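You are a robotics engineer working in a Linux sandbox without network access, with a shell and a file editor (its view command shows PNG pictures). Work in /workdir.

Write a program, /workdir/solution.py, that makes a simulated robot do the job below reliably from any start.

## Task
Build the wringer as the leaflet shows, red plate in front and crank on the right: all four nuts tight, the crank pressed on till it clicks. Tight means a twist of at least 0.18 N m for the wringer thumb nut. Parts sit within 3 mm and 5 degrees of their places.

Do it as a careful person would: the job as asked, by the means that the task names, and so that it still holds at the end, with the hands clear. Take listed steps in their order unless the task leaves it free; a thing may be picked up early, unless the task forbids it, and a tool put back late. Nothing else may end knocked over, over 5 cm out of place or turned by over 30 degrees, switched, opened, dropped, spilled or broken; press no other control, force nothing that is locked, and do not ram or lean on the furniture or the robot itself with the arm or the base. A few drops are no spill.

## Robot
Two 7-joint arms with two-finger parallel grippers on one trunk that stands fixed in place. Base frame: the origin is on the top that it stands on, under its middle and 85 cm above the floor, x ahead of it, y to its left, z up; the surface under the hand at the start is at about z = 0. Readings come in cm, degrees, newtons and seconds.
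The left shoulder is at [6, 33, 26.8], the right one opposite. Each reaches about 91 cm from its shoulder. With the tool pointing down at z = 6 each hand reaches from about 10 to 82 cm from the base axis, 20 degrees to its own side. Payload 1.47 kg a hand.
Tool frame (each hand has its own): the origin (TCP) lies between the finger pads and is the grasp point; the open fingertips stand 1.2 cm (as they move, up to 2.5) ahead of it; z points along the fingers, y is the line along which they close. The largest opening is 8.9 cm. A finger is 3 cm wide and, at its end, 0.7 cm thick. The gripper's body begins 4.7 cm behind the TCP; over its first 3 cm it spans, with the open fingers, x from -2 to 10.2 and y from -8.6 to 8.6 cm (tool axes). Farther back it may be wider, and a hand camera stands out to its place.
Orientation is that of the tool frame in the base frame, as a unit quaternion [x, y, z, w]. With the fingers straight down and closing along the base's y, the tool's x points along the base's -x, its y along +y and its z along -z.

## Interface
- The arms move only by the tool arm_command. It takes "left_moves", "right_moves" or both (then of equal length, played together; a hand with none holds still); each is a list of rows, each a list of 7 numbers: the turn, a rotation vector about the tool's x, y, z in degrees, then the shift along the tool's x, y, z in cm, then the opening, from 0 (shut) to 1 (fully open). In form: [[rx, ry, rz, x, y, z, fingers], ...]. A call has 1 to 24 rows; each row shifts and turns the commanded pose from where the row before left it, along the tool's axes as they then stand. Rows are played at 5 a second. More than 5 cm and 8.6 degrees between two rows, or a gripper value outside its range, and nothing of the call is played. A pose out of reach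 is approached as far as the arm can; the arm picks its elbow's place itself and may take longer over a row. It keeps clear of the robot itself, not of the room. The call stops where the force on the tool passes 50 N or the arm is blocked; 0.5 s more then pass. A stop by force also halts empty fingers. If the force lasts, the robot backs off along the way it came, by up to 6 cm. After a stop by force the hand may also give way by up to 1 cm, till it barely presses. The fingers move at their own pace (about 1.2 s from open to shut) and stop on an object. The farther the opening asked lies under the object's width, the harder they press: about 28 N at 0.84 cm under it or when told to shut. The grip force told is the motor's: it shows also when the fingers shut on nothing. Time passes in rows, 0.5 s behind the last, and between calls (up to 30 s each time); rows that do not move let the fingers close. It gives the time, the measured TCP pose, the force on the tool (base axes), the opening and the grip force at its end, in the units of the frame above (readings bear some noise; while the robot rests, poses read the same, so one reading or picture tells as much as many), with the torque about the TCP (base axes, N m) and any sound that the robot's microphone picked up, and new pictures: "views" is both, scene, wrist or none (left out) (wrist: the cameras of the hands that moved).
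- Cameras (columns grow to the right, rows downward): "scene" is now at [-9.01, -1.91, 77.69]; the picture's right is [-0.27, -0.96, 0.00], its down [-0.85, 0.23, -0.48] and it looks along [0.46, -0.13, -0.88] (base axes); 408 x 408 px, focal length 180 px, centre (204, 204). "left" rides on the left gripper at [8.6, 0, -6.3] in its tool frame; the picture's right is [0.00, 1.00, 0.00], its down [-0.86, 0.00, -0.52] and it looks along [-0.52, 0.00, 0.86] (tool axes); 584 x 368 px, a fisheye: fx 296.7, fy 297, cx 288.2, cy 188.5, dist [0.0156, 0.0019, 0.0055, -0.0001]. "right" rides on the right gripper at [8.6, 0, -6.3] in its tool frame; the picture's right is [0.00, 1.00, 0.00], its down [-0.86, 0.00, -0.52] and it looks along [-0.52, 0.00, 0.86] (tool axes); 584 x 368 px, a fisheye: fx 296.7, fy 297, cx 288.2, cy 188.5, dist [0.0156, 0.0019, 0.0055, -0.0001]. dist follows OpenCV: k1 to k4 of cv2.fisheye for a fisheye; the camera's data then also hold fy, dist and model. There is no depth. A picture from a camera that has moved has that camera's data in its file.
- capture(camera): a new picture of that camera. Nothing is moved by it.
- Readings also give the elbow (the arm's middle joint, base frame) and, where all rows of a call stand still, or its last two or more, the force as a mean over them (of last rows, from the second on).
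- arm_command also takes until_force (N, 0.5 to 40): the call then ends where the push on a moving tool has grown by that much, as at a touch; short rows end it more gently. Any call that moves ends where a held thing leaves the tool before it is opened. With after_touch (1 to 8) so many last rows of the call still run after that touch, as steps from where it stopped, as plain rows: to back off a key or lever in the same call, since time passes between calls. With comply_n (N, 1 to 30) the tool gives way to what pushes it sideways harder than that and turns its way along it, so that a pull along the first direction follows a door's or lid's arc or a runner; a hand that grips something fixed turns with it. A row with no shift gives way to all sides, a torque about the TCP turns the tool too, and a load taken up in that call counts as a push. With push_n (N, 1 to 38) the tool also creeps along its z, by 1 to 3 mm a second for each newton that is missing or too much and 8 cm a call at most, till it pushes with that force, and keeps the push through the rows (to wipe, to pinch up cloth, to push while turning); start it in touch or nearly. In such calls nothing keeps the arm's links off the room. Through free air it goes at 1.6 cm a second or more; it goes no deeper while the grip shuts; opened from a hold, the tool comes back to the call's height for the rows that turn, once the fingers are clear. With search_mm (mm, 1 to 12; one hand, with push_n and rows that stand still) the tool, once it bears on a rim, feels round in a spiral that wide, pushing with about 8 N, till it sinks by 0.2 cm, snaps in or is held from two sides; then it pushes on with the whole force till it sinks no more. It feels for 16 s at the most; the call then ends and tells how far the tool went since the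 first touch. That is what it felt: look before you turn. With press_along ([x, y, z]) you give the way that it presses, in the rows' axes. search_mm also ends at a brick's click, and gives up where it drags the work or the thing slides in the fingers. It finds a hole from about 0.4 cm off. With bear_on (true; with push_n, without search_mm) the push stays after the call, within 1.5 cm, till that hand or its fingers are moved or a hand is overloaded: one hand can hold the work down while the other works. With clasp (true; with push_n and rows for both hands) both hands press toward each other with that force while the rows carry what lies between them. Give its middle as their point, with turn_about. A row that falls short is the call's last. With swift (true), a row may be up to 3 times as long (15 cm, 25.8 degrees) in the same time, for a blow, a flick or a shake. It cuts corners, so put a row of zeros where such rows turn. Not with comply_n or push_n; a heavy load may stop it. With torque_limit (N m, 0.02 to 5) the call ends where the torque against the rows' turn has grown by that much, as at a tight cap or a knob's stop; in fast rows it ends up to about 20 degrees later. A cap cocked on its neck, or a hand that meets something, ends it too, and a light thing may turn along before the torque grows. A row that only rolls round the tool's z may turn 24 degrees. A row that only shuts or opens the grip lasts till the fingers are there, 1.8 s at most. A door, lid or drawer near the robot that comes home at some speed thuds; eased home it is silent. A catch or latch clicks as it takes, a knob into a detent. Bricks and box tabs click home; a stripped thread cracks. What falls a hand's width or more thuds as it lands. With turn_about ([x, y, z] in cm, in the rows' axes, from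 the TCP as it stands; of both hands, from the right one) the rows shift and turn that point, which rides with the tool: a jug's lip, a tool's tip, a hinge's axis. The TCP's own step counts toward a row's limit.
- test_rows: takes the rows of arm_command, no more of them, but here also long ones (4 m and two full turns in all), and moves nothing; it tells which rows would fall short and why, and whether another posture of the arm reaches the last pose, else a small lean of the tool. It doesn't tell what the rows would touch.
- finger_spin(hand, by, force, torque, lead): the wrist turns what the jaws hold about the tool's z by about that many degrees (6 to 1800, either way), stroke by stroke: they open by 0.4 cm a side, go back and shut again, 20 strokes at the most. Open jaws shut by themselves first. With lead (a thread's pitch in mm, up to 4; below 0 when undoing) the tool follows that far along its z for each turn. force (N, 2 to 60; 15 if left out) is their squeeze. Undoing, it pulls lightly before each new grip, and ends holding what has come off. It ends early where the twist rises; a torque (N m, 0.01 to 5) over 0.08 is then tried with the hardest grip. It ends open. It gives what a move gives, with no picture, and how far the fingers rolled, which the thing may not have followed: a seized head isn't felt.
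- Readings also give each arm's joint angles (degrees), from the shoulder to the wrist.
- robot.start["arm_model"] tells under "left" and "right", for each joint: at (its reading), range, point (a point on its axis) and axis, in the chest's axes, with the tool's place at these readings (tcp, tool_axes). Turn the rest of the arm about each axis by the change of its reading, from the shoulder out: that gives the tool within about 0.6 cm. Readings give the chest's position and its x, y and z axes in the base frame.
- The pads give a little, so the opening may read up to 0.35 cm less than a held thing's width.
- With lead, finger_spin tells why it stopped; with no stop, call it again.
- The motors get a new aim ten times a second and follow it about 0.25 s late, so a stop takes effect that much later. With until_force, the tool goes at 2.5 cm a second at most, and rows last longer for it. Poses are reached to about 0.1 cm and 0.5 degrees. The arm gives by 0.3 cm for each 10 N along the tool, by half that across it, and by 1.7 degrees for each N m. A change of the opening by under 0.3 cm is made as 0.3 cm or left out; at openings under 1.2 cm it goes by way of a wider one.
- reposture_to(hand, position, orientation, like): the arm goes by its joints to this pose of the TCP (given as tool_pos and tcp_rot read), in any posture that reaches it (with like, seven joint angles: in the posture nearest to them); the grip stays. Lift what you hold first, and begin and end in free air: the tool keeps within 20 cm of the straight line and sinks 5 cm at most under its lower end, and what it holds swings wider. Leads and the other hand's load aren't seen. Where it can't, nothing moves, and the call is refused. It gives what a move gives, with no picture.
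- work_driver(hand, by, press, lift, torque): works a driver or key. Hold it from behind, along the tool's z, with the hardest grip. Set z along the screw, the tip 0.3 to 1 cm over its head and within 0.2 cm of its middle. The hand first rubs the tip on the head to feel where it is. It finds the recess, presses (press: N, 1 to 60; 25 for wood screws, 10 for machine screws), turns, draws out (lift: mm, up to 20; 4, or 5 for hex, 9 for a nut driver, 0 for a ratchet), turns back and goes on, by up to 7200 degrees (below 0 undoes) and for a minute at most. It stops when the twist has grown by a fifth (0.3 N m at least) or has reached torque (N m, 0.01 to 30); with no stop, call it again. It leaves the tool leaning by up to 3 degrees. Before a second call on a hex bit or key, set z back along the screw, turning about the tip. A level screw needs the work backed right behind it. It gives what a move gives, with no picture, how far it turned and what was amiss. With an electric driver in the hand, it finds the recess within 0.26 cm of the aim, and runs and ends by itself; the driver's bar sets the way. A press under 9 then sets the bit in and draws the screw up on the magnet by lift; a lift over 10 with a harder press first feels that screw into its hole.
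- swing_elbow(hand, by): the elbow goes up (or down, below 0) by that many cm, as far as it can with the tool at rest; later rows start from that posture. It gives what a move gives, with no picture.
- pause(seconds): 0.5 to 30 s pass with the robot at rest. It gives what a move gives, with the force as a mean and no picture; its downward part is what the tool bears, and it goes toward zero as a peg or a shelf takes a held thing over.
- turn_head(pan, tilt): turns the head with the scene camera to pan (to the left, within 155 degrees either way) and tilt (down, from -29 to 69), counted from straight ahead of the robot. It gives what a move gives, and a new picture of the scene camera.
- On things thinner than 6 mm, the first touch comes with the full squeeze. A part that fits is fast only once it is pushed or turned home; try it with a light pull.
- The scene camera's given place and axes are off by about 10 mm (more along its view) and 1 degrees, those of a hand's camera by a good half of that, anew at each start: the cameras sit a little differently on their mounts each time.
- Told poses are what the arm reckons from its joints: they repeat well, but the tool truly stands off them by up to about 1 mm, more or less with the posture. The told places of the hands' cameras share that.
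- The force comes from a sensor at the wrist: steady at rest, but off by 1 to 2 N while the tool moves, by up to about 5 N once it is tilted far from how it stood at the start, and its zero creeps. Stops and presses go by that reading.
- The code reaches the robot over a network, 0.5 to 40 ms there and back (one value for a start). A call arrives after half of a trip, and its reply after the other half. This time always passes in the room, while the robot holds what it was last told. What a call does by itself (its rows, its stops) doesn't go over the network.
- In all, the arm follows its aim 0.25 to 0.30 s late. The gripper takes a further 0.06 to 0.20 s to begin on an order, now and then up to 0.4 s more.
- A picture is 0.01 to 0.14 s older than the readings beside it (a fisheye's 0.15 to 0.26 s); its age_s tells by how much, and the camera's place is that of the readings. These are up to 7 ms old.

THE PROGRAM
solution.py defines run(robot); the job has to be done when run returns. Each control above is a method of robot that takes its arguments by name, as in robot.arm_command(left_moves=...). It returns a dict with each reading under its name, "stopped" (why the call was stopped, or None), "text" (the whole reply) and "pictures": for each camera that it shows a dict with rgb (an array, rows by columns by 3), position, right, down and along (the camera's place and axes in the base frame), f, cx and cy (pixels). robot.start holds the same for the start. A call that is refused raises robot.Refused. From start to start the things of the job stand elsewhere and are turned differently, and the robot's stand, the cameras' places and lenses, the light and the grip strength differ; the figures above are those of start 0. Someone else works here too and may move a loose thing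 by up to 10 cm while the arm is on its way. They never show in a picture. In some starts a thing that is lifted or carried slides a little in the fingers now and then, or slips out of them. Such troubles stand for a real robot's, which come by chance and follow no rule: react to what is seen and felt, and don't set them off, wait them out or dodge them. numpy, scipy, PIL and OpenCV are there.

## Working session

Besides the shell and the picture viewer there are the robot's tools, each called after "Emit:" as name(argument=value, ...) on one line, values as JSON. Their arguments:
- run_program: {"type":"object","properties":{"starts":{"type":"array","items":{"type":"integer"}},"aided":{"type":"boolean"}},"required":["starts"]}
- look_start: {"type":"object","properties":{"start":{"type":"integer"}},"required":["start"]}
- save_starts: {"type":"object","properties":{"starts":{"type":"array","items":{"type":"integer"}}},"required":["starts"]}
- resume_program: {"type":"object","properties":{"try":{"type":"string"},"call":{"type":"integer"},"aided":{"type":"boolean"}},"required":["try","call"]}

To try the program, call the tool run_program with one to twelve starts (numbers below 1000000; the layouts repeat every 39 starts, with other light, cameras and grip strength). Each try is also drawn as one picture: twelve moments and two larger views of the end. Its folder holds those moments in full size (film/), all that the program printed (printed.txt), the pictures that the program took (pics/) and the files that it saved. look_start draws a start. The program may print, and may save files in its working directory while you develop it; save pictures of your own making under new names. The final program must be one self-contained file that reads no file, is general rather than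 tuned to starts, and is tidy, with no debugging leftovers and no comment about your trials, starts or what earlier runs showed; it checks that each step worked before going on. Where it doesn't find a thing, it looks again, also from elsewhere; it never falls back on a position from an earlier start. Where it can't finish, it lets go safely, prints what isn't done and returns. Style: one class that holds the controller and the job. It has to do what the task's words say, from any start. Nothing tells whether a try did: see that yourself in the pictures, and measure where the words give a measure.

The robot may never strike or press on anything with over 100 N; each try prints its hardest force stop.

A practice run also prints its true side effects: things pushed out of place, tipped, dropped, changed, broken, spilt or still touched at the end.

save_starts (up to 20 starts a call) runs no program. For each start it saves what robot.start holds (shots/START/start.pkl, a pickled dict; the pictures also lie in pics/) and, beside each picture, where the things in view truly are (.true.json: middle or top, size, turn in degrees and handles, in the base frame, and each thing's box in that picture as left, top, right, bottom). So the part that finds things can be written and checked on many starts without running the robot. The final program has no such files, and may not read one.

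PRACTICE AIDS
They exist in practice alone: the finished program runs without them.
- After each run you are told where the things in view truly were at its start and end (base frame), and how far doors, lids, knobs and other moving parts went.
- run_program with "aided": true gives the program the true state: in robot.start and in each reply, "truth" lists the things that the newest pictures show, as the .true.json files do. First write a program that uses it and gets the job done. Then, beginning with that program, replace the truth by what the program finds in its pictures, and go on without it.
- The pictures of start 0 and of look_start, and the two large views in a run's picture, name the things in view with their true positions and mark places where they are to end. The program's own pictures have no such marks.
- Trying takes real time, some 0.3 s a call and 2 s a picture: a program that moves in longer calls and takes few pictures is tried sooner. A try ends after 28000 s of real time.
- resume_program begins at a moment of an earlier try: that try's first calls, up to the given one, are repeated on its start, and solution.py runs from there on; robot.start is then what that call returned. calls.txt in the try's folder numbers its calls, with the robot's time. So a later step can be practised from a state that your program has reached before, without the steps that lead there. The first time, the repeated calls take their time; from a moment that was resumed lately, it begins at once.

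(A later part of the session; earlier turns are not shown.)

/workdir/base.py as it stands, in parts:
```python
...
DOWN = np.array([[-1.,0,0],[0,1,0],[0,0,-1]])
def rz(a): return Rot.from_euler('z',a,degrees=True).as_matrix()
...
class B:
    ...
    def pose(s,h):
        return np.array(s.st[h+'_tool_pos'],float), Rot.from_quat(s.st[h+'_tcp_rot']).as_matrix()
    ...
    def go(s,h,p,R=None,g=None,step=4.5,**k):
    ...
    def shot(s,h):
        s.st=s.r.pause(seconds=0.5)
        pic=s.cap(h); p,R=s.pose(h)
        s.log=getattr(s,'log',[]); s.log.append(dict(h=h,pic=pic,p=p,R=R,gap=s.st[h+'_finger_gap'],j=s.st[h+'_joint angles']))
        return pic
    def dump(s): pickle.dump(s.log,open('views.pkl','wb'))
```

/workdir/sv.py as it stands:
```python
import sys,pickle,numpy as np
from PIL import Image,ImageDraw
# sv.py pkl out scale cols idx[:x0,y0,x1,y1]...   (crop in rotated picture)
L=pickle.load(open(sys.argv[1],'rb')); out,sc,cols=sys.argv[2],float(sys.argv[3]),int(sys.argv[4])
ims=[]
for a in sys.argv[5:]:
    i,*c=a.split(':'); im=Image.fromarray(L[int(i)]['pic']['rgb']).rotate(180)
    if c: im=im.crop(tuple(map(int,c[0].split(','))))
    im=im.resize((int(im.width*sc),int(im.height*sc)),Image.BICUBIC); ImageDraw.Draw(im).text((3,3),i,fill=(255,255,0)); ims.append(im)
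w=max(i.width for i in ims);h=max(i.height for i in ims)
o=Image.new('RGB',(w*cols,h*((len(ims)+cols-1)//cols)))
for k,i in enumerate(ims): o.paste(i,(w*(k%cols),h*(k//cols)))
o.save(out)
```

```bash
cd /workdir; cat > geo.py <<'E'
import numpy as np, cv2, pickle
from scipy.spatial.transform import Rotation as Rot
from scipy.optimize import least_squares
from scipy.ndimage import gaussian_filter1d
np.set_printoptions(precision=3,suppress=True,linewidth=200)
class Cam:
    def __init__(s,pic):
        s.pic=pic; s.R0=Rot.from_matrix(np.array([pic['right'],pic['down'],pic['along']]).T).as_matrix(); s.p0=np.array(pic['position'],float)
        s.R,s.p=s.R0,s.p0; s.f=np.array([pic['f'],pic['fy']]); s.c=np.array([pic['cx'],pic['cy']]); s.k=np.array(pic['dist'])
        s.img=pic['rgb'].astype(np.float32)
    def set(s,d):
        s.R=s.R0@Rot.from_rotvec(d[:3],degrees=True).as_matrix(); s.p=s.p0+s.R0@d[3:6]; return s
    def proj(s,P):
        q=(np.asarray(P,float)-s.p)@s.R; r=np.hypot(q[...,0],q[...,1])+1e-12; t=np.arctan2(r,q[...,2]); t2=t*t; k=s.k
        td=t*(1+t2*(k[0]+t2*(k[1]+t2*(k[2]+t2*k[3]))))
        return q[...,:2]*(td/r)[...,None]*s.f+s.c
    def ray(s,uv):
        m=(np.asarray(uv,float)-s.c)/s.f; td=np.linalg.norm(m,axis=-1)+1e-12; t=td.copy(); k=s.k
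        for _ in range(8):
            t2=t*t; t=td/(1+t2*(k[0]+t2*(k[1]+t2*(k[2]+t2*k[3]))))
        return np.concatenate([m*(np.sin(t)/td)[...,None],np.cos(t)[...,None]],-1)@s.R.T
    def hit(s,uv,z):
        d=s.ray(uv); return s.p+d*((z-s.p[2])/d[...,2])[...,None]
    def samp(s,P,img=None,interp=cv2.INTER_CUBIC):
        uv=s.proj(P).astype(np.float32)
        return cv2.remap(s.img if img is None else img,uv[...,0],uv[...,1],interp)
    def ortho(s,o,ex,ey,w,h,res):
        a=np.arange(-w,w+res/2,res); b=np.arange(-h,h+res/2,res)
        P=np.array(o,float)+a[None,:,None]*np.array(ex,float)+b[:,None,None]*np.array(ey,float)
        return s.samp(P),P
def hole(c,C,r=.47,search=1.2):
    im,P=c.ortho(C,[1,0,0],[0,1,0],search+1,search+1,.05)
    uv=c.proj(P)
    if uv[...,0].min()<0 or uv[...,1].min()<0 or uv[...,0].max()>583 or uv[...,1].max()>367: return None
    g=np.log(im.max(2).clip(1)+10); a=np.arange(-16,17)*.05; d=np.hypot(*np.meshgrid(a,a))
    T=(d>r).astype(np.float32); T[d>r*1.7]=T[d<=r*1.7].mean()
    m=cv2.matchTemplate(g,T,cv2.TM_CCOEFF_NORMED); i,j=np.unravel_index(m.argmax(),m.shape)
    if m.max()<.6: return None
    C=P[i+16,j+16].copy(); an=np.linspace(0,2*np.pi,32,endpoint=False); U=np.stack([np.cos(an),np.sin(an),0*an],1); t=np.arange(r-.3,r+.3,.01)
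    for it in range(3):
        pr=c.samp(C+U[:,None]*t[None,:,None]).max(2); gr=gaussian_filter1d(pr,4,axis=1,order=1); rr=t[gr.argmax(1)]
        A=np.c_[U[:,:2],np.ones(32)]; w=np.ones(32)
        for _ in range(5):
            x=np.linalg.lstsq(A*w[:,None],rr*w,rcond=None)[0]; e=rr-A@x; w=1/np.sqrt(1+(e/.03)**2)
        C[:2]+=x[:2]
    if np.median(abs(e))>.025: return None
    return c.proj(C),x[2]
E
cat > ba1.py <<'E'
from geo import *
L=pickle.load(open('runs/005_start1/views.pkl','rb'))
def pts(h):
    y=25.7 if h=='left' else -57.7; sg=1 if h=='left' else -1
    P=[[x,y+d,z] for x,z in((49,4.3),(43.5,4.3),(37.7,1.4)) for d in(-2.6,2.6)]
    P+=[[31.5,y+sg*d,2.6] for d in(-2.7,2.5)]+[[25,y+sg*d,1.8] for d in(-3,2.5)]
    if h=='left':P+=[[36.5+a,15.7+d,1.2] for a in(-11.6,11.6) for d in(-2.6,2.6)]
    return np.array(P)
for h,idx in(('left',list(range(11))+[43,44,45]),('right',list(range(11,30)))):
  for mode in ('cam','tool'):
    cams=[Cam(L[i]['pic']) for i in idx]; P0=pts(h); d=np.zeros(6)
    if mode=='tool':
        M=np.mean([c.R0.T@L[i]['R'] for c,i in zip(cams,idx)],0)
        for c,i in zip(cams,idx): c.p0=L[i]['p']+c.R0@M@np.array([8.6,0,-6.26])
    for rnd in range(2):
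        obs=[]
        for k,c in enumerate(cams):
            c.set(d)
            for j,p in enumerate(P0):
                o=hole(c,p,search=1.3 if rnd==0 else .3)
                if o: obs.append((k,j,*o))
        K=np.array([o[0] for o in obs]);J=np.array([o[1] for o in obs]);UV=np.array([o[2] for o in obs]);rad=np.array([o[3] for o in obs])
        def res(x):
            P=x[6:].reshape(-1,3); out=np.zeros_like(UV)
            for k,c in enumerate(cams): out[K==k]=c.set(x[:6]).proj(P[J[K==k]])-UV[K==k]
            return out.ravel()
        r=least_squares(res,np.r_[d,P0.ravel()],loss='cauchy',f_scale=.7 if rnd else 3); d=r.x[:6];P0=r.x[6:].reshape(-1,3)
    e=res(r.x).reshape(-1,2)
    print(h,mode,len(obs),d,'med',np.median(np.linalg.norm(e,axis=1)))
    if mode=='cam':
        print(np.c_[P0,[np.median(rad[J==j]) for j in range(len(P0))]]); np.save(f'd_{h}.npy',d)
        print([tuple(np.round(np.median(e[K==k],0),2).tolist()) for k in np.unique(K)])
    else: print(P0.mean(0))
E
python3 ba1.py
```

```text
left cam 155 [ 0.305  0.363 -0.328 -0.296 -0.734 -0.607] med 0.17795301194885138
[[49.074 23.09   4.202  0.458]
 [49.057 28.292  4.198  0.443]
 [43.576 23.085  4.203  0.458]
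 [43.561 28.282  4.201  0.452]
 [37.773 23.077  1.301  0.452]
 [37.76  28.27   1.294  0.45 ]
 [31.597 22.933  2.413  0.479]
 [31.568 28.151  2.433  0.483]
 [25.074 22.636  1.747  0.387]
 [25.06  28.337  1.751  0.38 ]
 [25.1   13.044  1.141  0.442]
 [25.093 18.241  1.128  0.455]
 [48.088 13.08   1.101  0.458]
 [48.079 18.281  1.103  0.467]]
[(0.14, -0.04), (-0.17, -0.02), (0.06, -0.05), (0.03, -0.0), (-0.15, 0.03), (-0.19, -0.18), (0.01, 0.12), (-0.01, 0.05), (0.08, 0.09), (0.04, 0.15), (0.06, -0.07), (-0.04, -0.06), (0.15, -0.34), (0.14, 0.02)]
left tool 151 [ 0.303  0.393 -0.237 -0.309 -0.719 -0.683] med 0.17495837611558063
[37.09  22.822  2.364]
right cam 109 [ 0.295  0.086  0.017 -0.351 -0.371  0.757] med 0.2386105092939592
[[ 49.006 -60.286   4.233   0.428]
 [ 49.002 -55.089   4.222   0.449]
 [ 43.502 -60.282   4.234   0.439]
 [ 43.504 -55.081   4.232   0.438]
 [ 37.699 -60.277   1.326   0.432]
 [ 37.699 -55.081   1.318   0.436]
 [ 31.504 -54.989   2.448   0.463]
 [ 31.516 -60.174   2.456   0.457]
 [ 24.994 -54.683   1.748   0.361]
 [ 24.999 -60.384   1.751   0.359]]
[(0.24, -0.22), (-0.22, -0.06), (0.03, 0.19), (-0.0, 0.05), (-0.0, -0.03), (0.02, -0.0), (0.06, 0.05), (0.02, 0.12), (0.03, -0.37), (-0.12, 0.15), (0.09, 0.16), (-0.06, -0.07), (-0.16, 0.24), (-0.01, 0.0), (-0.23, 0.03), (0.24, -0.13), (-0.43, 0.0)]
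right tool 108 [ 0.311  0.087  0.047 -0.35  -0.359  0.697] med 0.21310435799212601
[ 37.309 -57.636   2.852]
```

```bash
cd /workdir; cat > meas.py <<'E'
from geo import *
def grid(c,o,ex,ey,w,h,res,gain=1,step=1):
    im,P=c.ortho(o,ex,ey,w,h,res); im=np.clip(im*gain,0,255).astype('uint8').copy(); H,W=im.shape[:2]
    for a in np.arange(-np.floor(w/step)*step,w,step):
        x=int(round((a+w)/res)); cv2.line(im,(x,0),(x,10),(255,255,0),1); cv2.putText(im,f'{a:g}',(x-6,22),0,.35,(255,255,0))
        for b in np.arange(-np.floor(h/step)*step,h,step):
            y=int(round((b+h)/res)); cv2.drawMarker(im,(x,y),(0,255,255),cv2.MARKER_CROSS,5)
    for b in np.arange(-np.floor(h/step)*step,h,step):
        y=int(round((b+h)/res)); cv2.putText(im,f'{b:g}',(2,y+4),0,.35,(255,255,0))
    return im
def sheet(ims,fn,W=1800):
    x=y=rh=0; pos=[]
    for i in ims:
        if x+i.shape[1]>W: x=0;y+=rh+4;rh=0
        pos.append((x,y)); x+=i.shape[1]+4; rh=max(rh,i.shape[0])
    o=np.zeros((y+rh,W,3),'uint8')
    for i,(x,y) in zip(ims,pos): o[y:y+i.shape[0],x:x+i.shape[1]]=i[:,:W-x]
    cv2.imwrite(fn,o[...,::-1])
X,Y,Z=np.eye(3)
def load():
    L=pickle.load(open('runs/005_start1/views.pkl','rb'))
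    return L,[Cam(v['pic']).set(np.load(f"d_{v['h']}.npy")) for v in L]
E
cat > m1.py <<'E'
from meas import *
L,C=load()
ims=[grid(C[26],[50,-57.7,2.3],Y,-Z,4.5,2.6,.015,1.2),
grid(C[24],[49,-39.5,2.43],-X,Y,4,2.4,.015,1.2),
grid(C[30],[32.1,-24.1,14],X,-Z,3.6,2.6,.015,1.2),
grid(C[15],[26,-39.5,2.43],-X,Y,4,2.4,.015,1.2),
grid(C[15],[27,-48,1.4],-X,Y,5.5,4.4,.015,1.2),
grid(C[44],[47,7.5,2.43],-X,Y,4,2.4,.015,1.6),
]
sheet(ims,'v/a.png')
E
python3 m1.py
```

```text
(no output)
```

View /workdir/v/a.png

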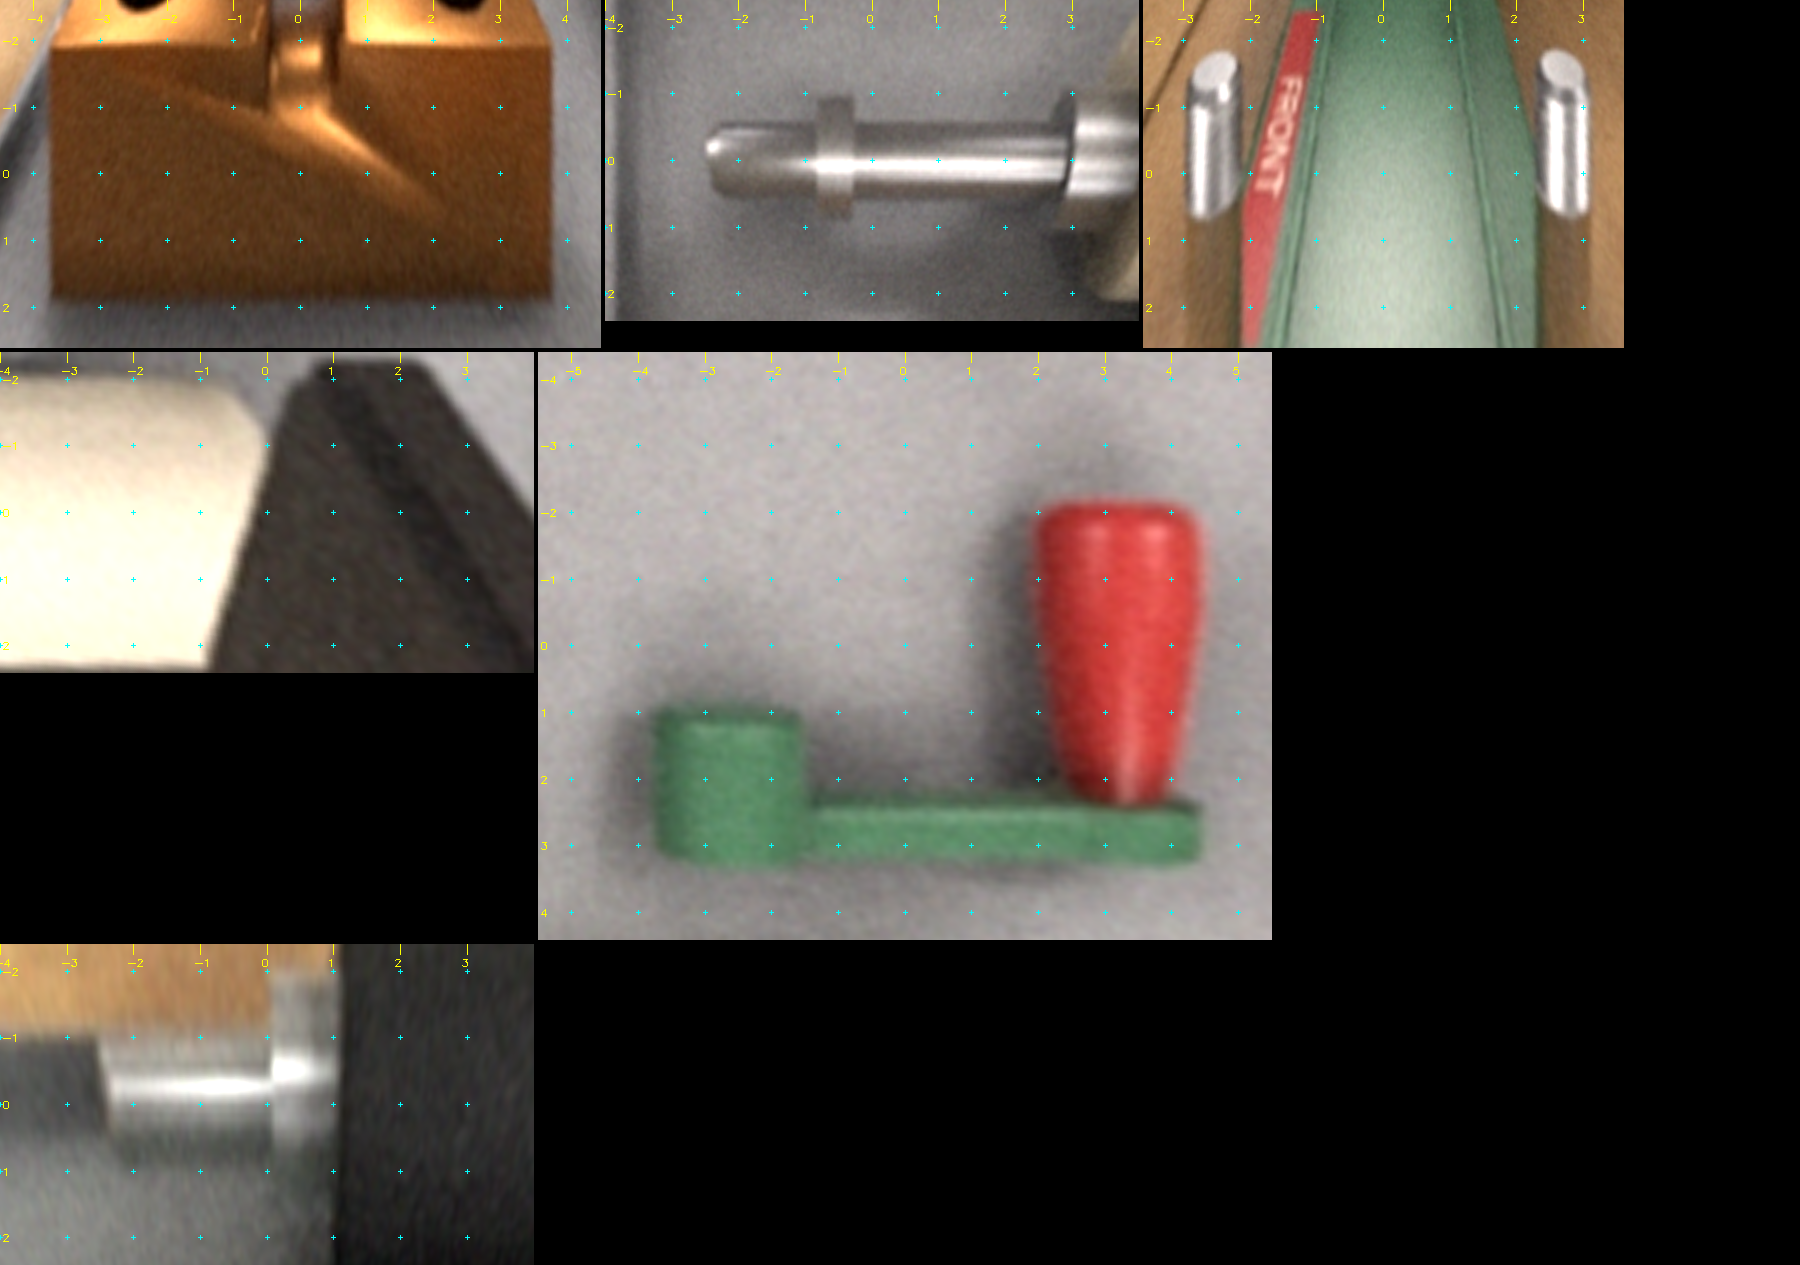

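```bash
cd /workdir; cat > m1.py <<'E'
from meas import *
L,C=load()
ims=[grid(C[34],[32.1,-12.6,1.55],Y,X,15,6.5,.025,1.2),
grid(C[43],[32.1,0.9,1],X,-Z,6.5,2.4,.025,1.6),
grid(C[43],[36.5,16.2,1.5],X,-Z,13.5,2.4,.025,1.4),
grid(C[2],[36.5,15.7,1.1],X,Y,13.5,4.4,.025,1.2),
grid(C[15],[43,-47.7,1.45],X,Y,10,3.4,.025,1.),
grid(C[23],[28,-55,1.4],X,-Z,5.5,2.4,.015,1.5),
grid(C[23],[27,-44.8,1.4],X,-Z,5,2.,.015,2),
]
sheet(ims,'v/a.png')
E
python3 m1.py
```

```text
(no output)
```

View /workdir/v/a.png

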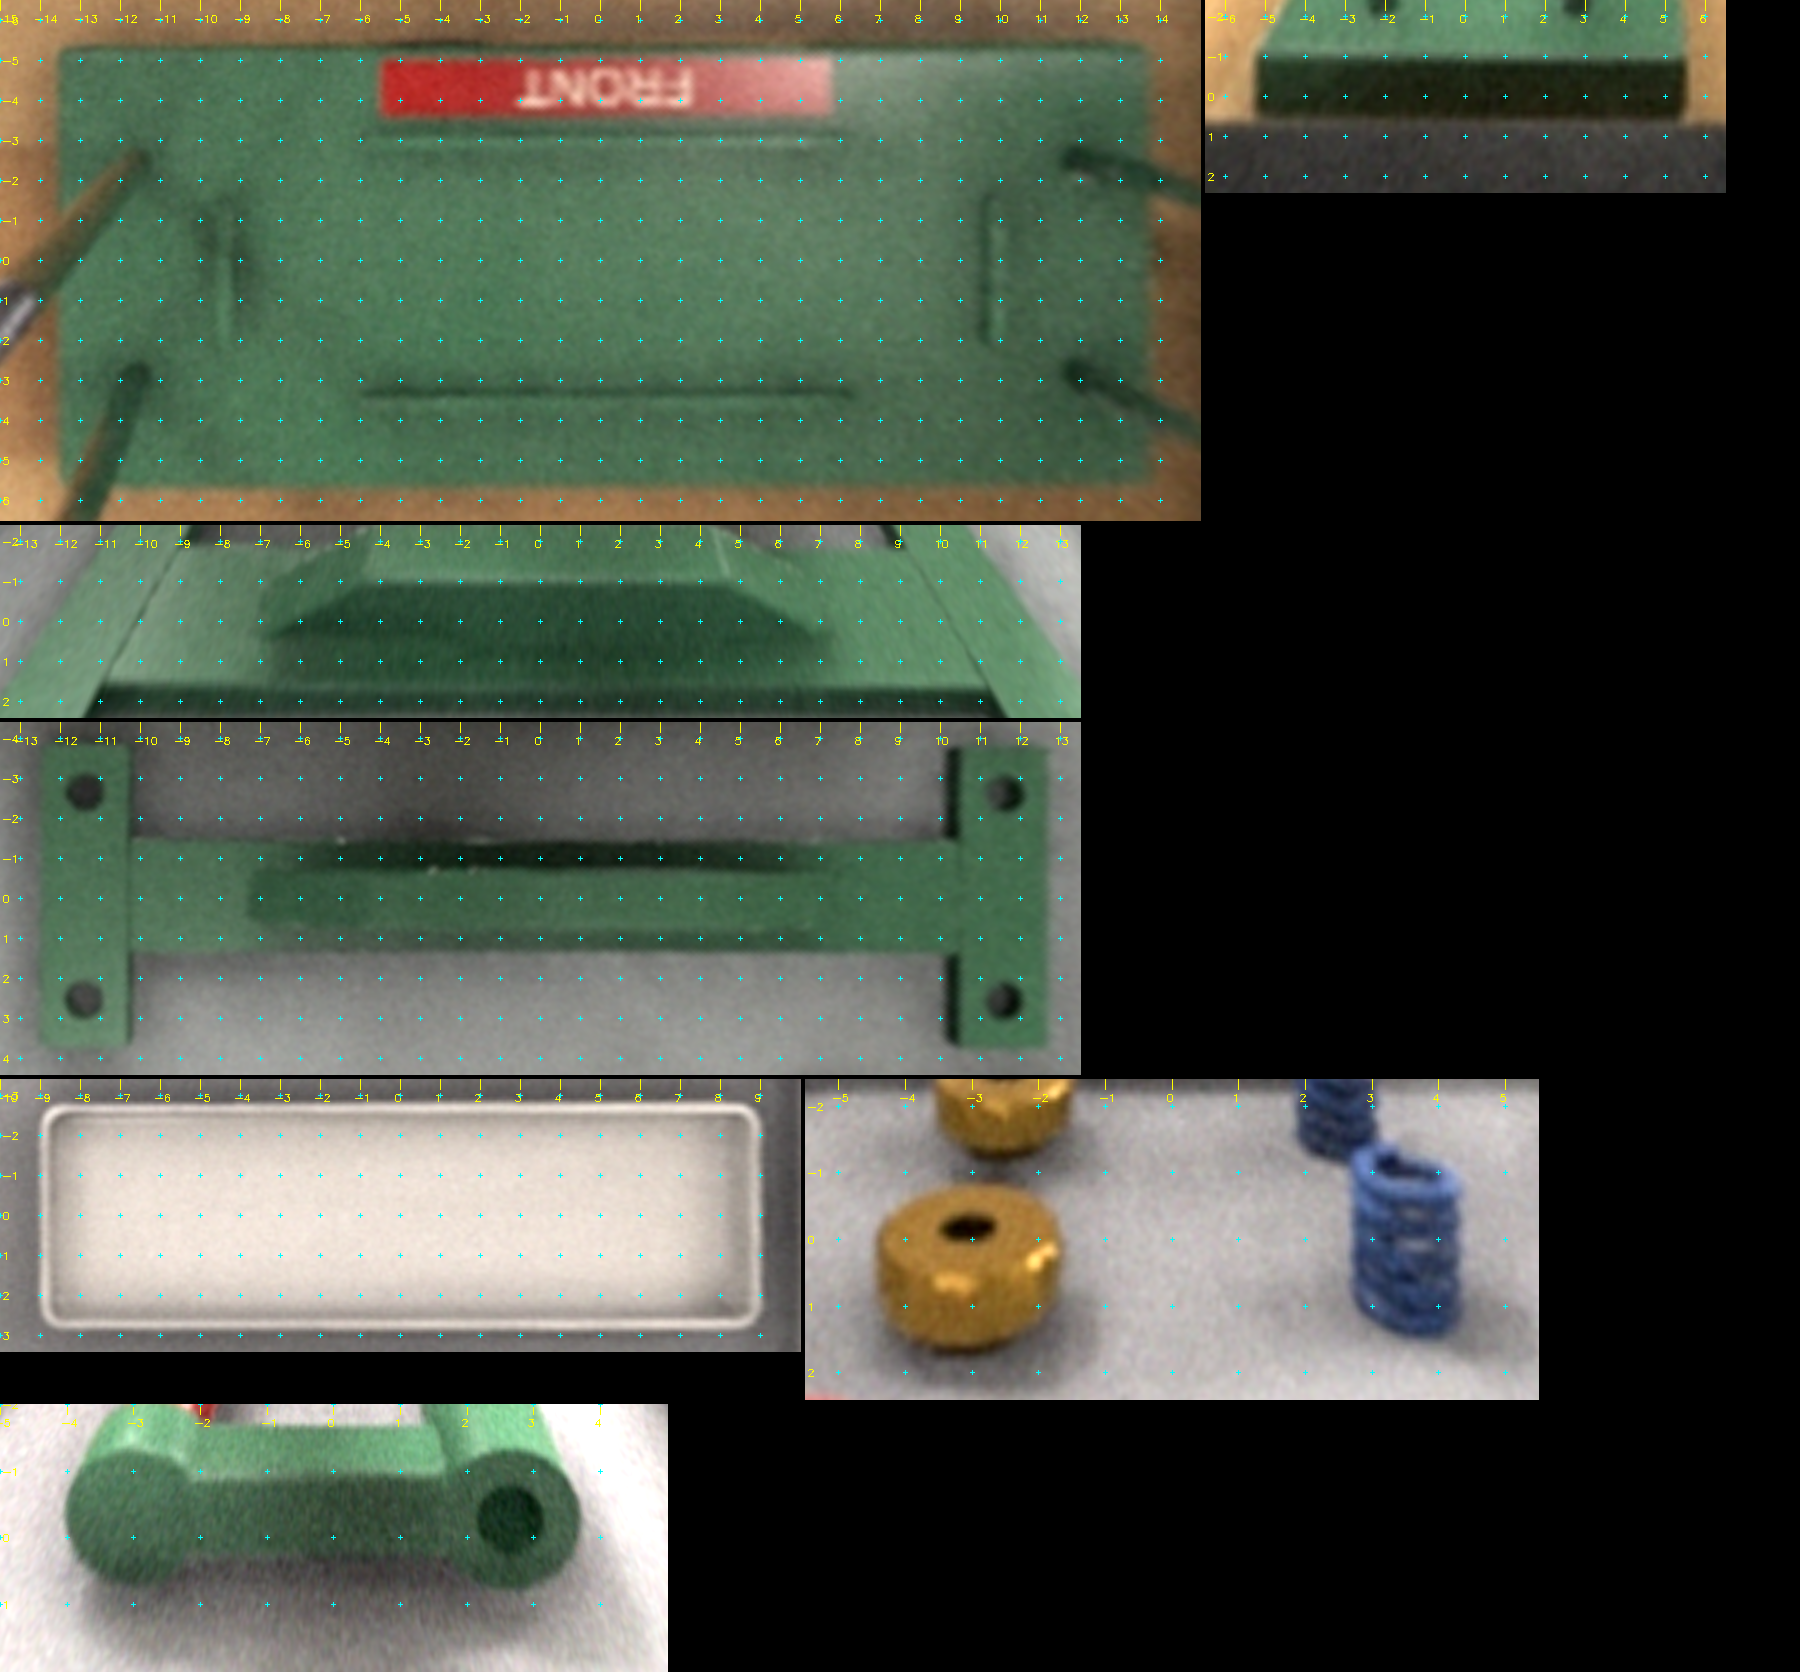

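```bash
cd /workdir; cat > e3.py <<'E'
def run(robot):
    b=B(robot); np.set_printoptions(precision=3,suppress=True,linewidth=200)
    h='right'; R=rz(180)@DOWN
    b.go('left',[35,25,32],rz(90)@DOWN)
    b.go(h,[35,-45,30],rz(90)@DOWN); b.go(h,[40,-45,20],R)
    def rep(t,pic=False):
        p,Q=b.pose(h); s=f"{t} {p} {Rot.from_matrix(Q@R.T).as_rotvec(degrees=True)} F{b.st['right_force']} g{b.st['right_finger_gap']},{b.st['right_finger_force']} t{b.st['time']}"
        print(s, b.st['stopped'] or '')
    rep('moved')
    for i in range(2): b.st=robot.pause(seconds=.5); rep('pause')
    for i in range(2): b.st=robot.arm_command(right_moves=[[0,0,0,0,0,0,1]]); rep('zero')
    for d in (.02,.02,.02,-.02,-.02,-.02,.1,-.1): b.st=robot.arm_command(right_moves=[[0,0,0,d,0,0,1]]); rep(f'x{d}')
    for d in (.1,.1,.1,-.1,-.1,-.1): b.st=robot.arm_command(right_moves=[[0,0,d,0,0,0,1]]); rep(f'rz{d}')
    for d in (.2,.2,-.2,-.2): b.st=robot.arm_command(right_moves=[[0,d,0,0,0,0,1]]); rep(f'ry{d}')
    for d in (2,2,2,-2,-2,-2): b.st=robot.arm_command(right_moves=[[0,0,0,0,0,d,1]]); rep(f'z{d}')
    print(b.st['text'])
    b.go(h,[45,-29,20],rz(90)@DOWN); R=rz(90)@DOWN
    for g in (0,.22,.43,.63,.85):
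        b.go(h,[45,-29,4],R,g=g); b.st=robot.arm_command(right_moves=[[0,0,0,0,0,0,g]]*3)
        b.st=robot.arm_command(right_moves=[[0,0,0,0,0,.15,g]]*22,until_force=2); rep(f'touch{g}')
    print(b.st['text'])
    b.go(h,[45,-29,20],g=1)
    R=rz(180)@DOWN
    for name,c,tip,w in (('block',[49,-57.7],2.5,7.6),('plate',[37.7,-57.7],.55,7.6),('spring',[31.5,-55],1.3,1.7),('nut',[25,-54.7],.7,2.7),('pan',[43,-47.7],.6,5.6),('cream',[35.9,-39.5],1.3,3.8)):
        g=min(1,(w+1)/8.88); ext=2.5-1.3*(w/8.88)**2.5
        b.go(h,[*c,16],R,g=g); b.shot(h); b.go(h,[*c,tip+ext+3]); b.shot(h); b.go(h,[*c,tip+ext],step=1); rep(name)
        b.grip[h]=0;b.st=robot.arm_command(right_moves=[[0,0,0,0,0,0,0]]); rep(' shut'); b.shot(h)
        b.go(h,[*c,16]); b.shot(h); rep(' up')
        b.go(h,[*c,tip+ext+.05]); b.grip[h]=g; b.st=robot.arm_command(right_moves=[[0,0,0,0,0,0,g]]); b.go(h,[*c,16])
    b.dump()
E
cat base.py e3.py > solution.py
```

```text
(no output)
```

Emit:
run_program(starts=[1])

```text
start 1: the program ran to its end; ended at 155 s after 144 calls; force stops 0; side effects: none; picture: runs/006_start1/film.png
truly, at the start (base frame, cm): wringer bed middle [32.1, -12.6, 7.8], turned -90.0 degrees; bearing block middle [49.0, 25.7, 2.4], turned 0.0 degrees; blue spring middle [31.5, 23.0, 1.5], turned -90.0 degrees; bearing block middle [43.5, 25.7, 2.4], turned 0.0 degrees; blue spring middle [31.5, 28.2, 1.5], turned -90.0 degrees; pressure plate middle [37.7, 25.7, 0.9], turned 0.0 degrees; black roller middle [36.5, 7.5, 2.5], turned -90.0 degrees; bearing block middle [49.0, -57.7, 2.4], turned 0.0 degrees; blue spring middle [31.5, -55.0, 1.5], turned -90.0 degrees; bearing block middle [43.5, -57.7, 2.4], turned 0.0 degrees; blue spring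 middle [31.5, -60.2, 1.5], turned -90.0 degrees; pressure plate middle [37.7, -57.7, 0.9], turned 0.0 degrees; cream roller middle [37.2, -39.5, 2.5], turned -90.0 degrees; white drip pan middle [43.0, -47.7, 1.0], turned 0.0 degrees; wringer bridge middle [36.5, 15.7, 1.6], turned 0.0 degrees; wringer thumb nut middle [25.0, 22.7, 1.1], turned -90.0 degrees
truly, at the end (base frame, cm): wringer bed middle [32.1, -12.6, 7.8], turned -90.0 degrees; bearing block middle [49.0, 25.7, 2.4], turned 0.0 degrees; blue spring middle [31.5, 23.0, 1.5], turned -90.0 degrees; bearing block middle [43.5, 25.7, 2.4], turned 0.0 degrees; blue spring middle [31.5, 28.2, 1.5], turned -90.0 degrees; pressure plate middle [37.7, 25.7, 0.9], turned 0.0 degrees; black roller middle [36.5, 7.5, 2.5], turned -90.0 degrees; bearing block middle [49.0, -57.7, 2.4], turned 0.0 degrees; blue spring middle [31.6, -55.0, 1.5], turned -90.0 degrees; bearing block middle [43.5, -57.7, 2.4], turned 0.0 degrees; blue spring middle [31.5, -60.2, 1.5], turned -90.0 degrees; pressure plate middle [37.6, -57.7, 0.9], turned 0.0 degrees; cream roller middle [37.3, -39.5, 2.5], turned -90.0 degrees; white drip pan middle [43.2, -47.8, 1.0], turned 0.0 degrees; wringer bridge middle [36.5, 15.7, 1.6], turned 0.0 degrees; wringer thumb nut middle [25.0, 22.7, 1.1], turned -90.0 degrees
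left_force: [0.0, 0.0, -0.1]
left_wrist_torque: [0.0, 0.0, -0.01]
left_finger_gap: 8.88
left_finger_force: 0.1
left_joint angles: [11.6, -35.3, 2.7, 133.2, 1.7, 82.0, -76.8]
left_elbow: [-6.41, 35.3, 53.78]
right_tool_pos: [45.01, -29.02, 1.71]
right_tcp_rot: [0.708, -0.706, 0.0, 0.0]
right_force: [0.4, 0.4, 0.6]
right_wrist_torque: [-0.06, 0.03, 0.0]
right_finger_gap: 7.6
right_finger_force: 0.0
right_joint angles: [-18.4, 11.9, 22.6, 145.2, -11.0, 24.2, 103.6]
right_elbow: [16.92, -34.49, 54.5]
right joints allow a turn about the tool's z of: [80.0, -320.0]
chest position: [-0.01, 0.0, 26.8]
chest axes: [[1.0, 0.0, 0.0], [0.0, 1.0, 0.0], [0.0, 0.0, 1.0]]
head pan, tilt: [-16.2, 59.1]
stopped in row 17 (right hand): the force on the tool changed by as much as was asked; the commanded pose now lies on the row's line, as far along as the tool got
block [ 49.03 -57.66   4.09] [-0.229  0.229 -0.229] F[0.0, 0.3, 0.0] g8.6,0.0 t72.4 
 shut [ 49.03 -57.67   4.11] [-0.229  0.115 -0.229] F[-0.4, 0.6, 1.5] g7.6,28.1 t74.1 
 up [ 48.98 -57.71  15.97] [-0.229  0.115 -0.229] F[0.0, 0.4, -3.1] g7.6,27.8 t77.5 
plate [ 37.72 -57.7    2.08] [-0.229  0.115 -0.229] F[-0.1, 0.0, 0.0] g8.64,0.1 t86.9 
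 shut [ 37.71 -57.73   2.1 ] [ 0.     0.115 -0.115] F[-0.4, 0.0, 0.0] g7.6,27.2 t88.9 
 up [ 37.65 -57.68  15.96] [ 0.     0.115 -0.115] F[0.1, 0.4, -1.6] g7.6,27.7 t92.3 
spring [ 31.53 -54.98   3.73] [0.    0.229 0.   ] F[0.1, 0.2, -0.4] g2.76,0.1 t101.9 
 shut [ 31.51 -54.98   3.72] [0.    0.229 0.   ] F[0.1, 0.3, -0.3] g1.64,27.8 t103.3 
 up [ 31.47 -55.05  15.98] [0.    0.229 0.   ] F[0.0, 0.4, -0.4] g1.64,27.7 t106.5 
nut [ 25.   -54.73   3.09] [ 0.229 -0.     0.   ] F[-0.1, 0.2, -0.3] g3.64,0.1 t115.5 
 shut [ 25.   -54.73   3.09] [ 0.229 -0.     0.   ] F[-0.2, 0.2, -0.2] g2.67,28.1 t116.7 
 up [ 25.01 -54.65  16.02] [ 0.229 -0.     0.   ] F[-0.1, 0.2, -1.1] g2.67,27.9 t120.0 
pan [ 43.   -47.68   2.66] [0.229 0.229 0.   ] F[0.2, 0.4, 0.0] g6.57,0.1 t131.4 
 shut [ 42.99 -47.66   2.66] [0.229 0.229 0.   ] F[0.0, 0.6, 0.4] g5.6,27.6 t133.3 
 up [ 43.   -47.72  16.06] [0.229 0.229 0.   ] F[0.1, 0.3, -1.1] g5.6,27.8 t136.6 
right err [-0.17  0.04 -0.31] [-0.11 -0.11  0.  ] [-26.9, -8.4, 5.1, 138.5, 1.1, 50.1, -22.5] 140.8
cream [ 35.88 -39.47   3.66] [0.    0.115 0.   ] F[0.1, 0.3, -0.2] g4.84,0.0 t146.6 
 shut [ 35.84 -39.5    3.69] [0.    0.115 0.   ] F[-0.8, 0.3, -0.1] g3.77,27.7 t148.0 
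 up [ 35.98 -39.56  16.  ] [0.    0.115 0.   ] F[0.1, 0.0, -4.5] g3.77,27.5 t151.4
```

```bash
cd /workdir; head -38 runs/006_start1/printed.txt | cut -c1-110; grep -E "touch|force on" runs/006_start1/printed.txt | cut -c1-120; python3 sv.py runs/006_start1/views.pkl v/a.png 0.8 4 $(seq 0 23)
```

```text
moved [ 40.02 -45.02  19.97] [0.229 0.229 0.115] F[0.2, 0.4, -0.1] g8.88,0.0 t9.1 
pause [ 40.02 -45.02  19.97] [ 0.229  0.115 -0.115] F[0.0, 0.4, -0.2] g8.88,0.0 t10.1 
pause [ 40.02 -45.02  19.97] [ 0.229  0.115 -0.115] F[0.1, 0.4, -0.2] g8.88,0.0 t11.1 
zero [ 40.02 -45.02  19.97] [ 0.229  0.115 -0.115] F[0.0, 0.5, -0.2] g8.88,0.0 t11.9 
zero [ 40.02 -45.02  19.97] [ 0.229  0.115 -0.115] F[0.2, 0.4, -0.2] g8.88,0.1 t12.7 
x0.02 [ 40.02 -45.02  19.97] [ 0.229  0.115 -0.115] F[0.1, 0.3, -0.3] g8.88,0.1 t13.5 
x0.02 [ 40.02 -45.02  19.97] [ 0.229  0.115 -0.115] F[0.0, 0.4, -0.3] g8.88,0.1 t14.3 
x0.02 [ 40.02 -45.02  19.97] [ 0.229  0.115 -0.115] F[0.1, 0.5, -0.1] g8.88,0.0 t15.0 
x-0.02 [ 40.02 -45.02  19.97] [ 0.229  0.115 -0.115] F[0.2, 0.4, -0.4] g8.88,0.0 t15.8 
x-0.02 [ 40.02 -45.02  19.97] [ 0.229  0.115 -0.115] F[0.2, 0.5, -0.2] g8.88,0.1 t16.6 
x-0.02 [ 40.02 -45.02  19.97] [ 0.229  0.115 -0.115] F[0.1, 0.5, -0.3] g8.88,0.1 t17.4 
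x0.1 [ 40.12 -45.06  19.96] [ 0.229  0.115 -0.115] F[0.2, 0.6, 0.0] g8.88,0.0 t18.2 
x-0.1 [ 40.04 -45.03  19.96] [ 0.229  0.115 -0.115] F[0.2, 0.6, -0.2] g8.88,0.0 t18.9 
rz0.1 [ 40.05 -45.03  19.97] [ 0.229  0.115 -0.115] F[0.4, 0.6, -0.1] g8.88,0.0 t19.7 
rz0.1 [ 40.05 -45.03  19.96] [ 0.229  0.115 -0.115] F[0.2, 0.5, -0.1] g8.88,0.1 t20.5 
rz0.1 [ 40.05 -45.03  19.96] [ 0.229  0.115 -0.573] F[0.3, 0.5, -0.1] g8.88,0.1 t21.3 
rz-0.1 [ 40.05 -45.03  19.96] [ 0.229  0.115 -0.573] F[0.3, 0.4, 0.0] g8.88,0.0 t22.1 
rz-0.1 [ 40.05 -45.03  19.96] [0.229 0.115 0.   ] F[0.2, 0.5, 0.0] g8.88,0.2 t22.8 
rz-0.1 [ 40.05 -45.03  19.96] [ 0.229  0.115 -0.115] F[0.3, 0.5, 0.0] g8.88,0.1 t23.6 
ry0.2 [ 40.05 -45.03  19.96] [ 0.229  0.115 -0.115] F[0.2, 0.5, 0.0] g8.88,0.1 t24.4 
ry0.2 [ 40.03 -45.02  19.94] [-0.    -0.229  0.   ] F[0.1, 0.6, 0.0] g8.88,0.0 t25.2 
ry-0.2 [ 40.04 -45.02  19.96] [-0.    -0.229  0.   ] F[0.1, 0.6, 0.1] g8.88,0.1 t26.0 
ry-0.2 [ 40.05 -45.03  19.97] [0.229 0.115 0.   ] F[0.0, 0.5, -0.1] g8.88,0.0 t26.7 
z2 [ 40.02 -45.01  17.97] [0.229 0.229 0.   ] F[0.2, 0.1, 0.2] g8.88,0.1 t27.5 
z2 [ 40.01 -45.02  15.96] [0.229 0.229 0.   ] F[-0.1, 0.2, 0.2] g8.88,0.1 t28.3 
z2 [ 39.97 -44.98  13.97] [0.229 0.229 0.   ] F[0.0, 0.3, 0.1] g8.88,0.1 t29.1 
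z-2 [ 39.96 -44.98  15.95] [0.115 0.115 0.   ] F[-0.1, 0.2, -0.1] g8.88,0.1 t29.9 
z-2 [ 39.98 -44.97  17.96] [0.115 0.115 0.   ] F[0.2, 0.2, -0.1] g8.88,0.1 t30.6 
z-2 [ 40.04 -45.01  19.97] [0.229 0.115 0.   ] F[0.1, 0.3, -0.4] g8.88,0.1 t31.4 
time: 31.4
left_tool_pos: [34.94, 25.01, 32.02]
left_tcp_rot: [-0.705, 0.709, -0.001, -0.001]
left_force: [0.0, 0.0, 0.1]
left_wrist_torque: [0.0, -0.01, -0.01]
left_finger_gap: 8.88
left_finger_force: 0.0
left_joint angles: [11.6, -35.3, 2.7, 133.2, 1.8, 82.0, -76.8]
left_elbow: [-6.41, 35.3, 53.78]
touch0 [ 45.03 -28.85   2.44] [ 0.081 -0.243  0.162] F[-0.1, 0.0, 0.5] g0.0,22.7 t40.2 stopped in row 12 (right hand): t
touch0.22 [ 45.   -29.05   2.52] [0.162 0.324 0.324] F[0.1, 0.4, 0.6] g2.0,0.0 t45.5 stopped in row 11 (right hand): the
touch0.43 [ 45.02 -29.     2.44] [ 0.081 -0.243 -0.324] F[-0.1, 0.3, 0.9] g3.79,0.7 t51.0 stopped in row 12 (right hand)
touch0.63 [ 45.01 -28.99   2.19] [0.    0.    0.162] F[0.0, 0.4, 0.2] g5.6,0.0 t56.9 stopped in row 14 (right hand): the
touch0.85 [ 45.01 -29.02   1.71] [0.    0.    0.162] F[0.4, 0.4, 0.6] g7.6,0.0 t63.4 stopped in row 17 (right hand): the
stopped in row 17 (right hand): the force on the tool changed by as much as was asked; the commanded pose now lies on th
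```

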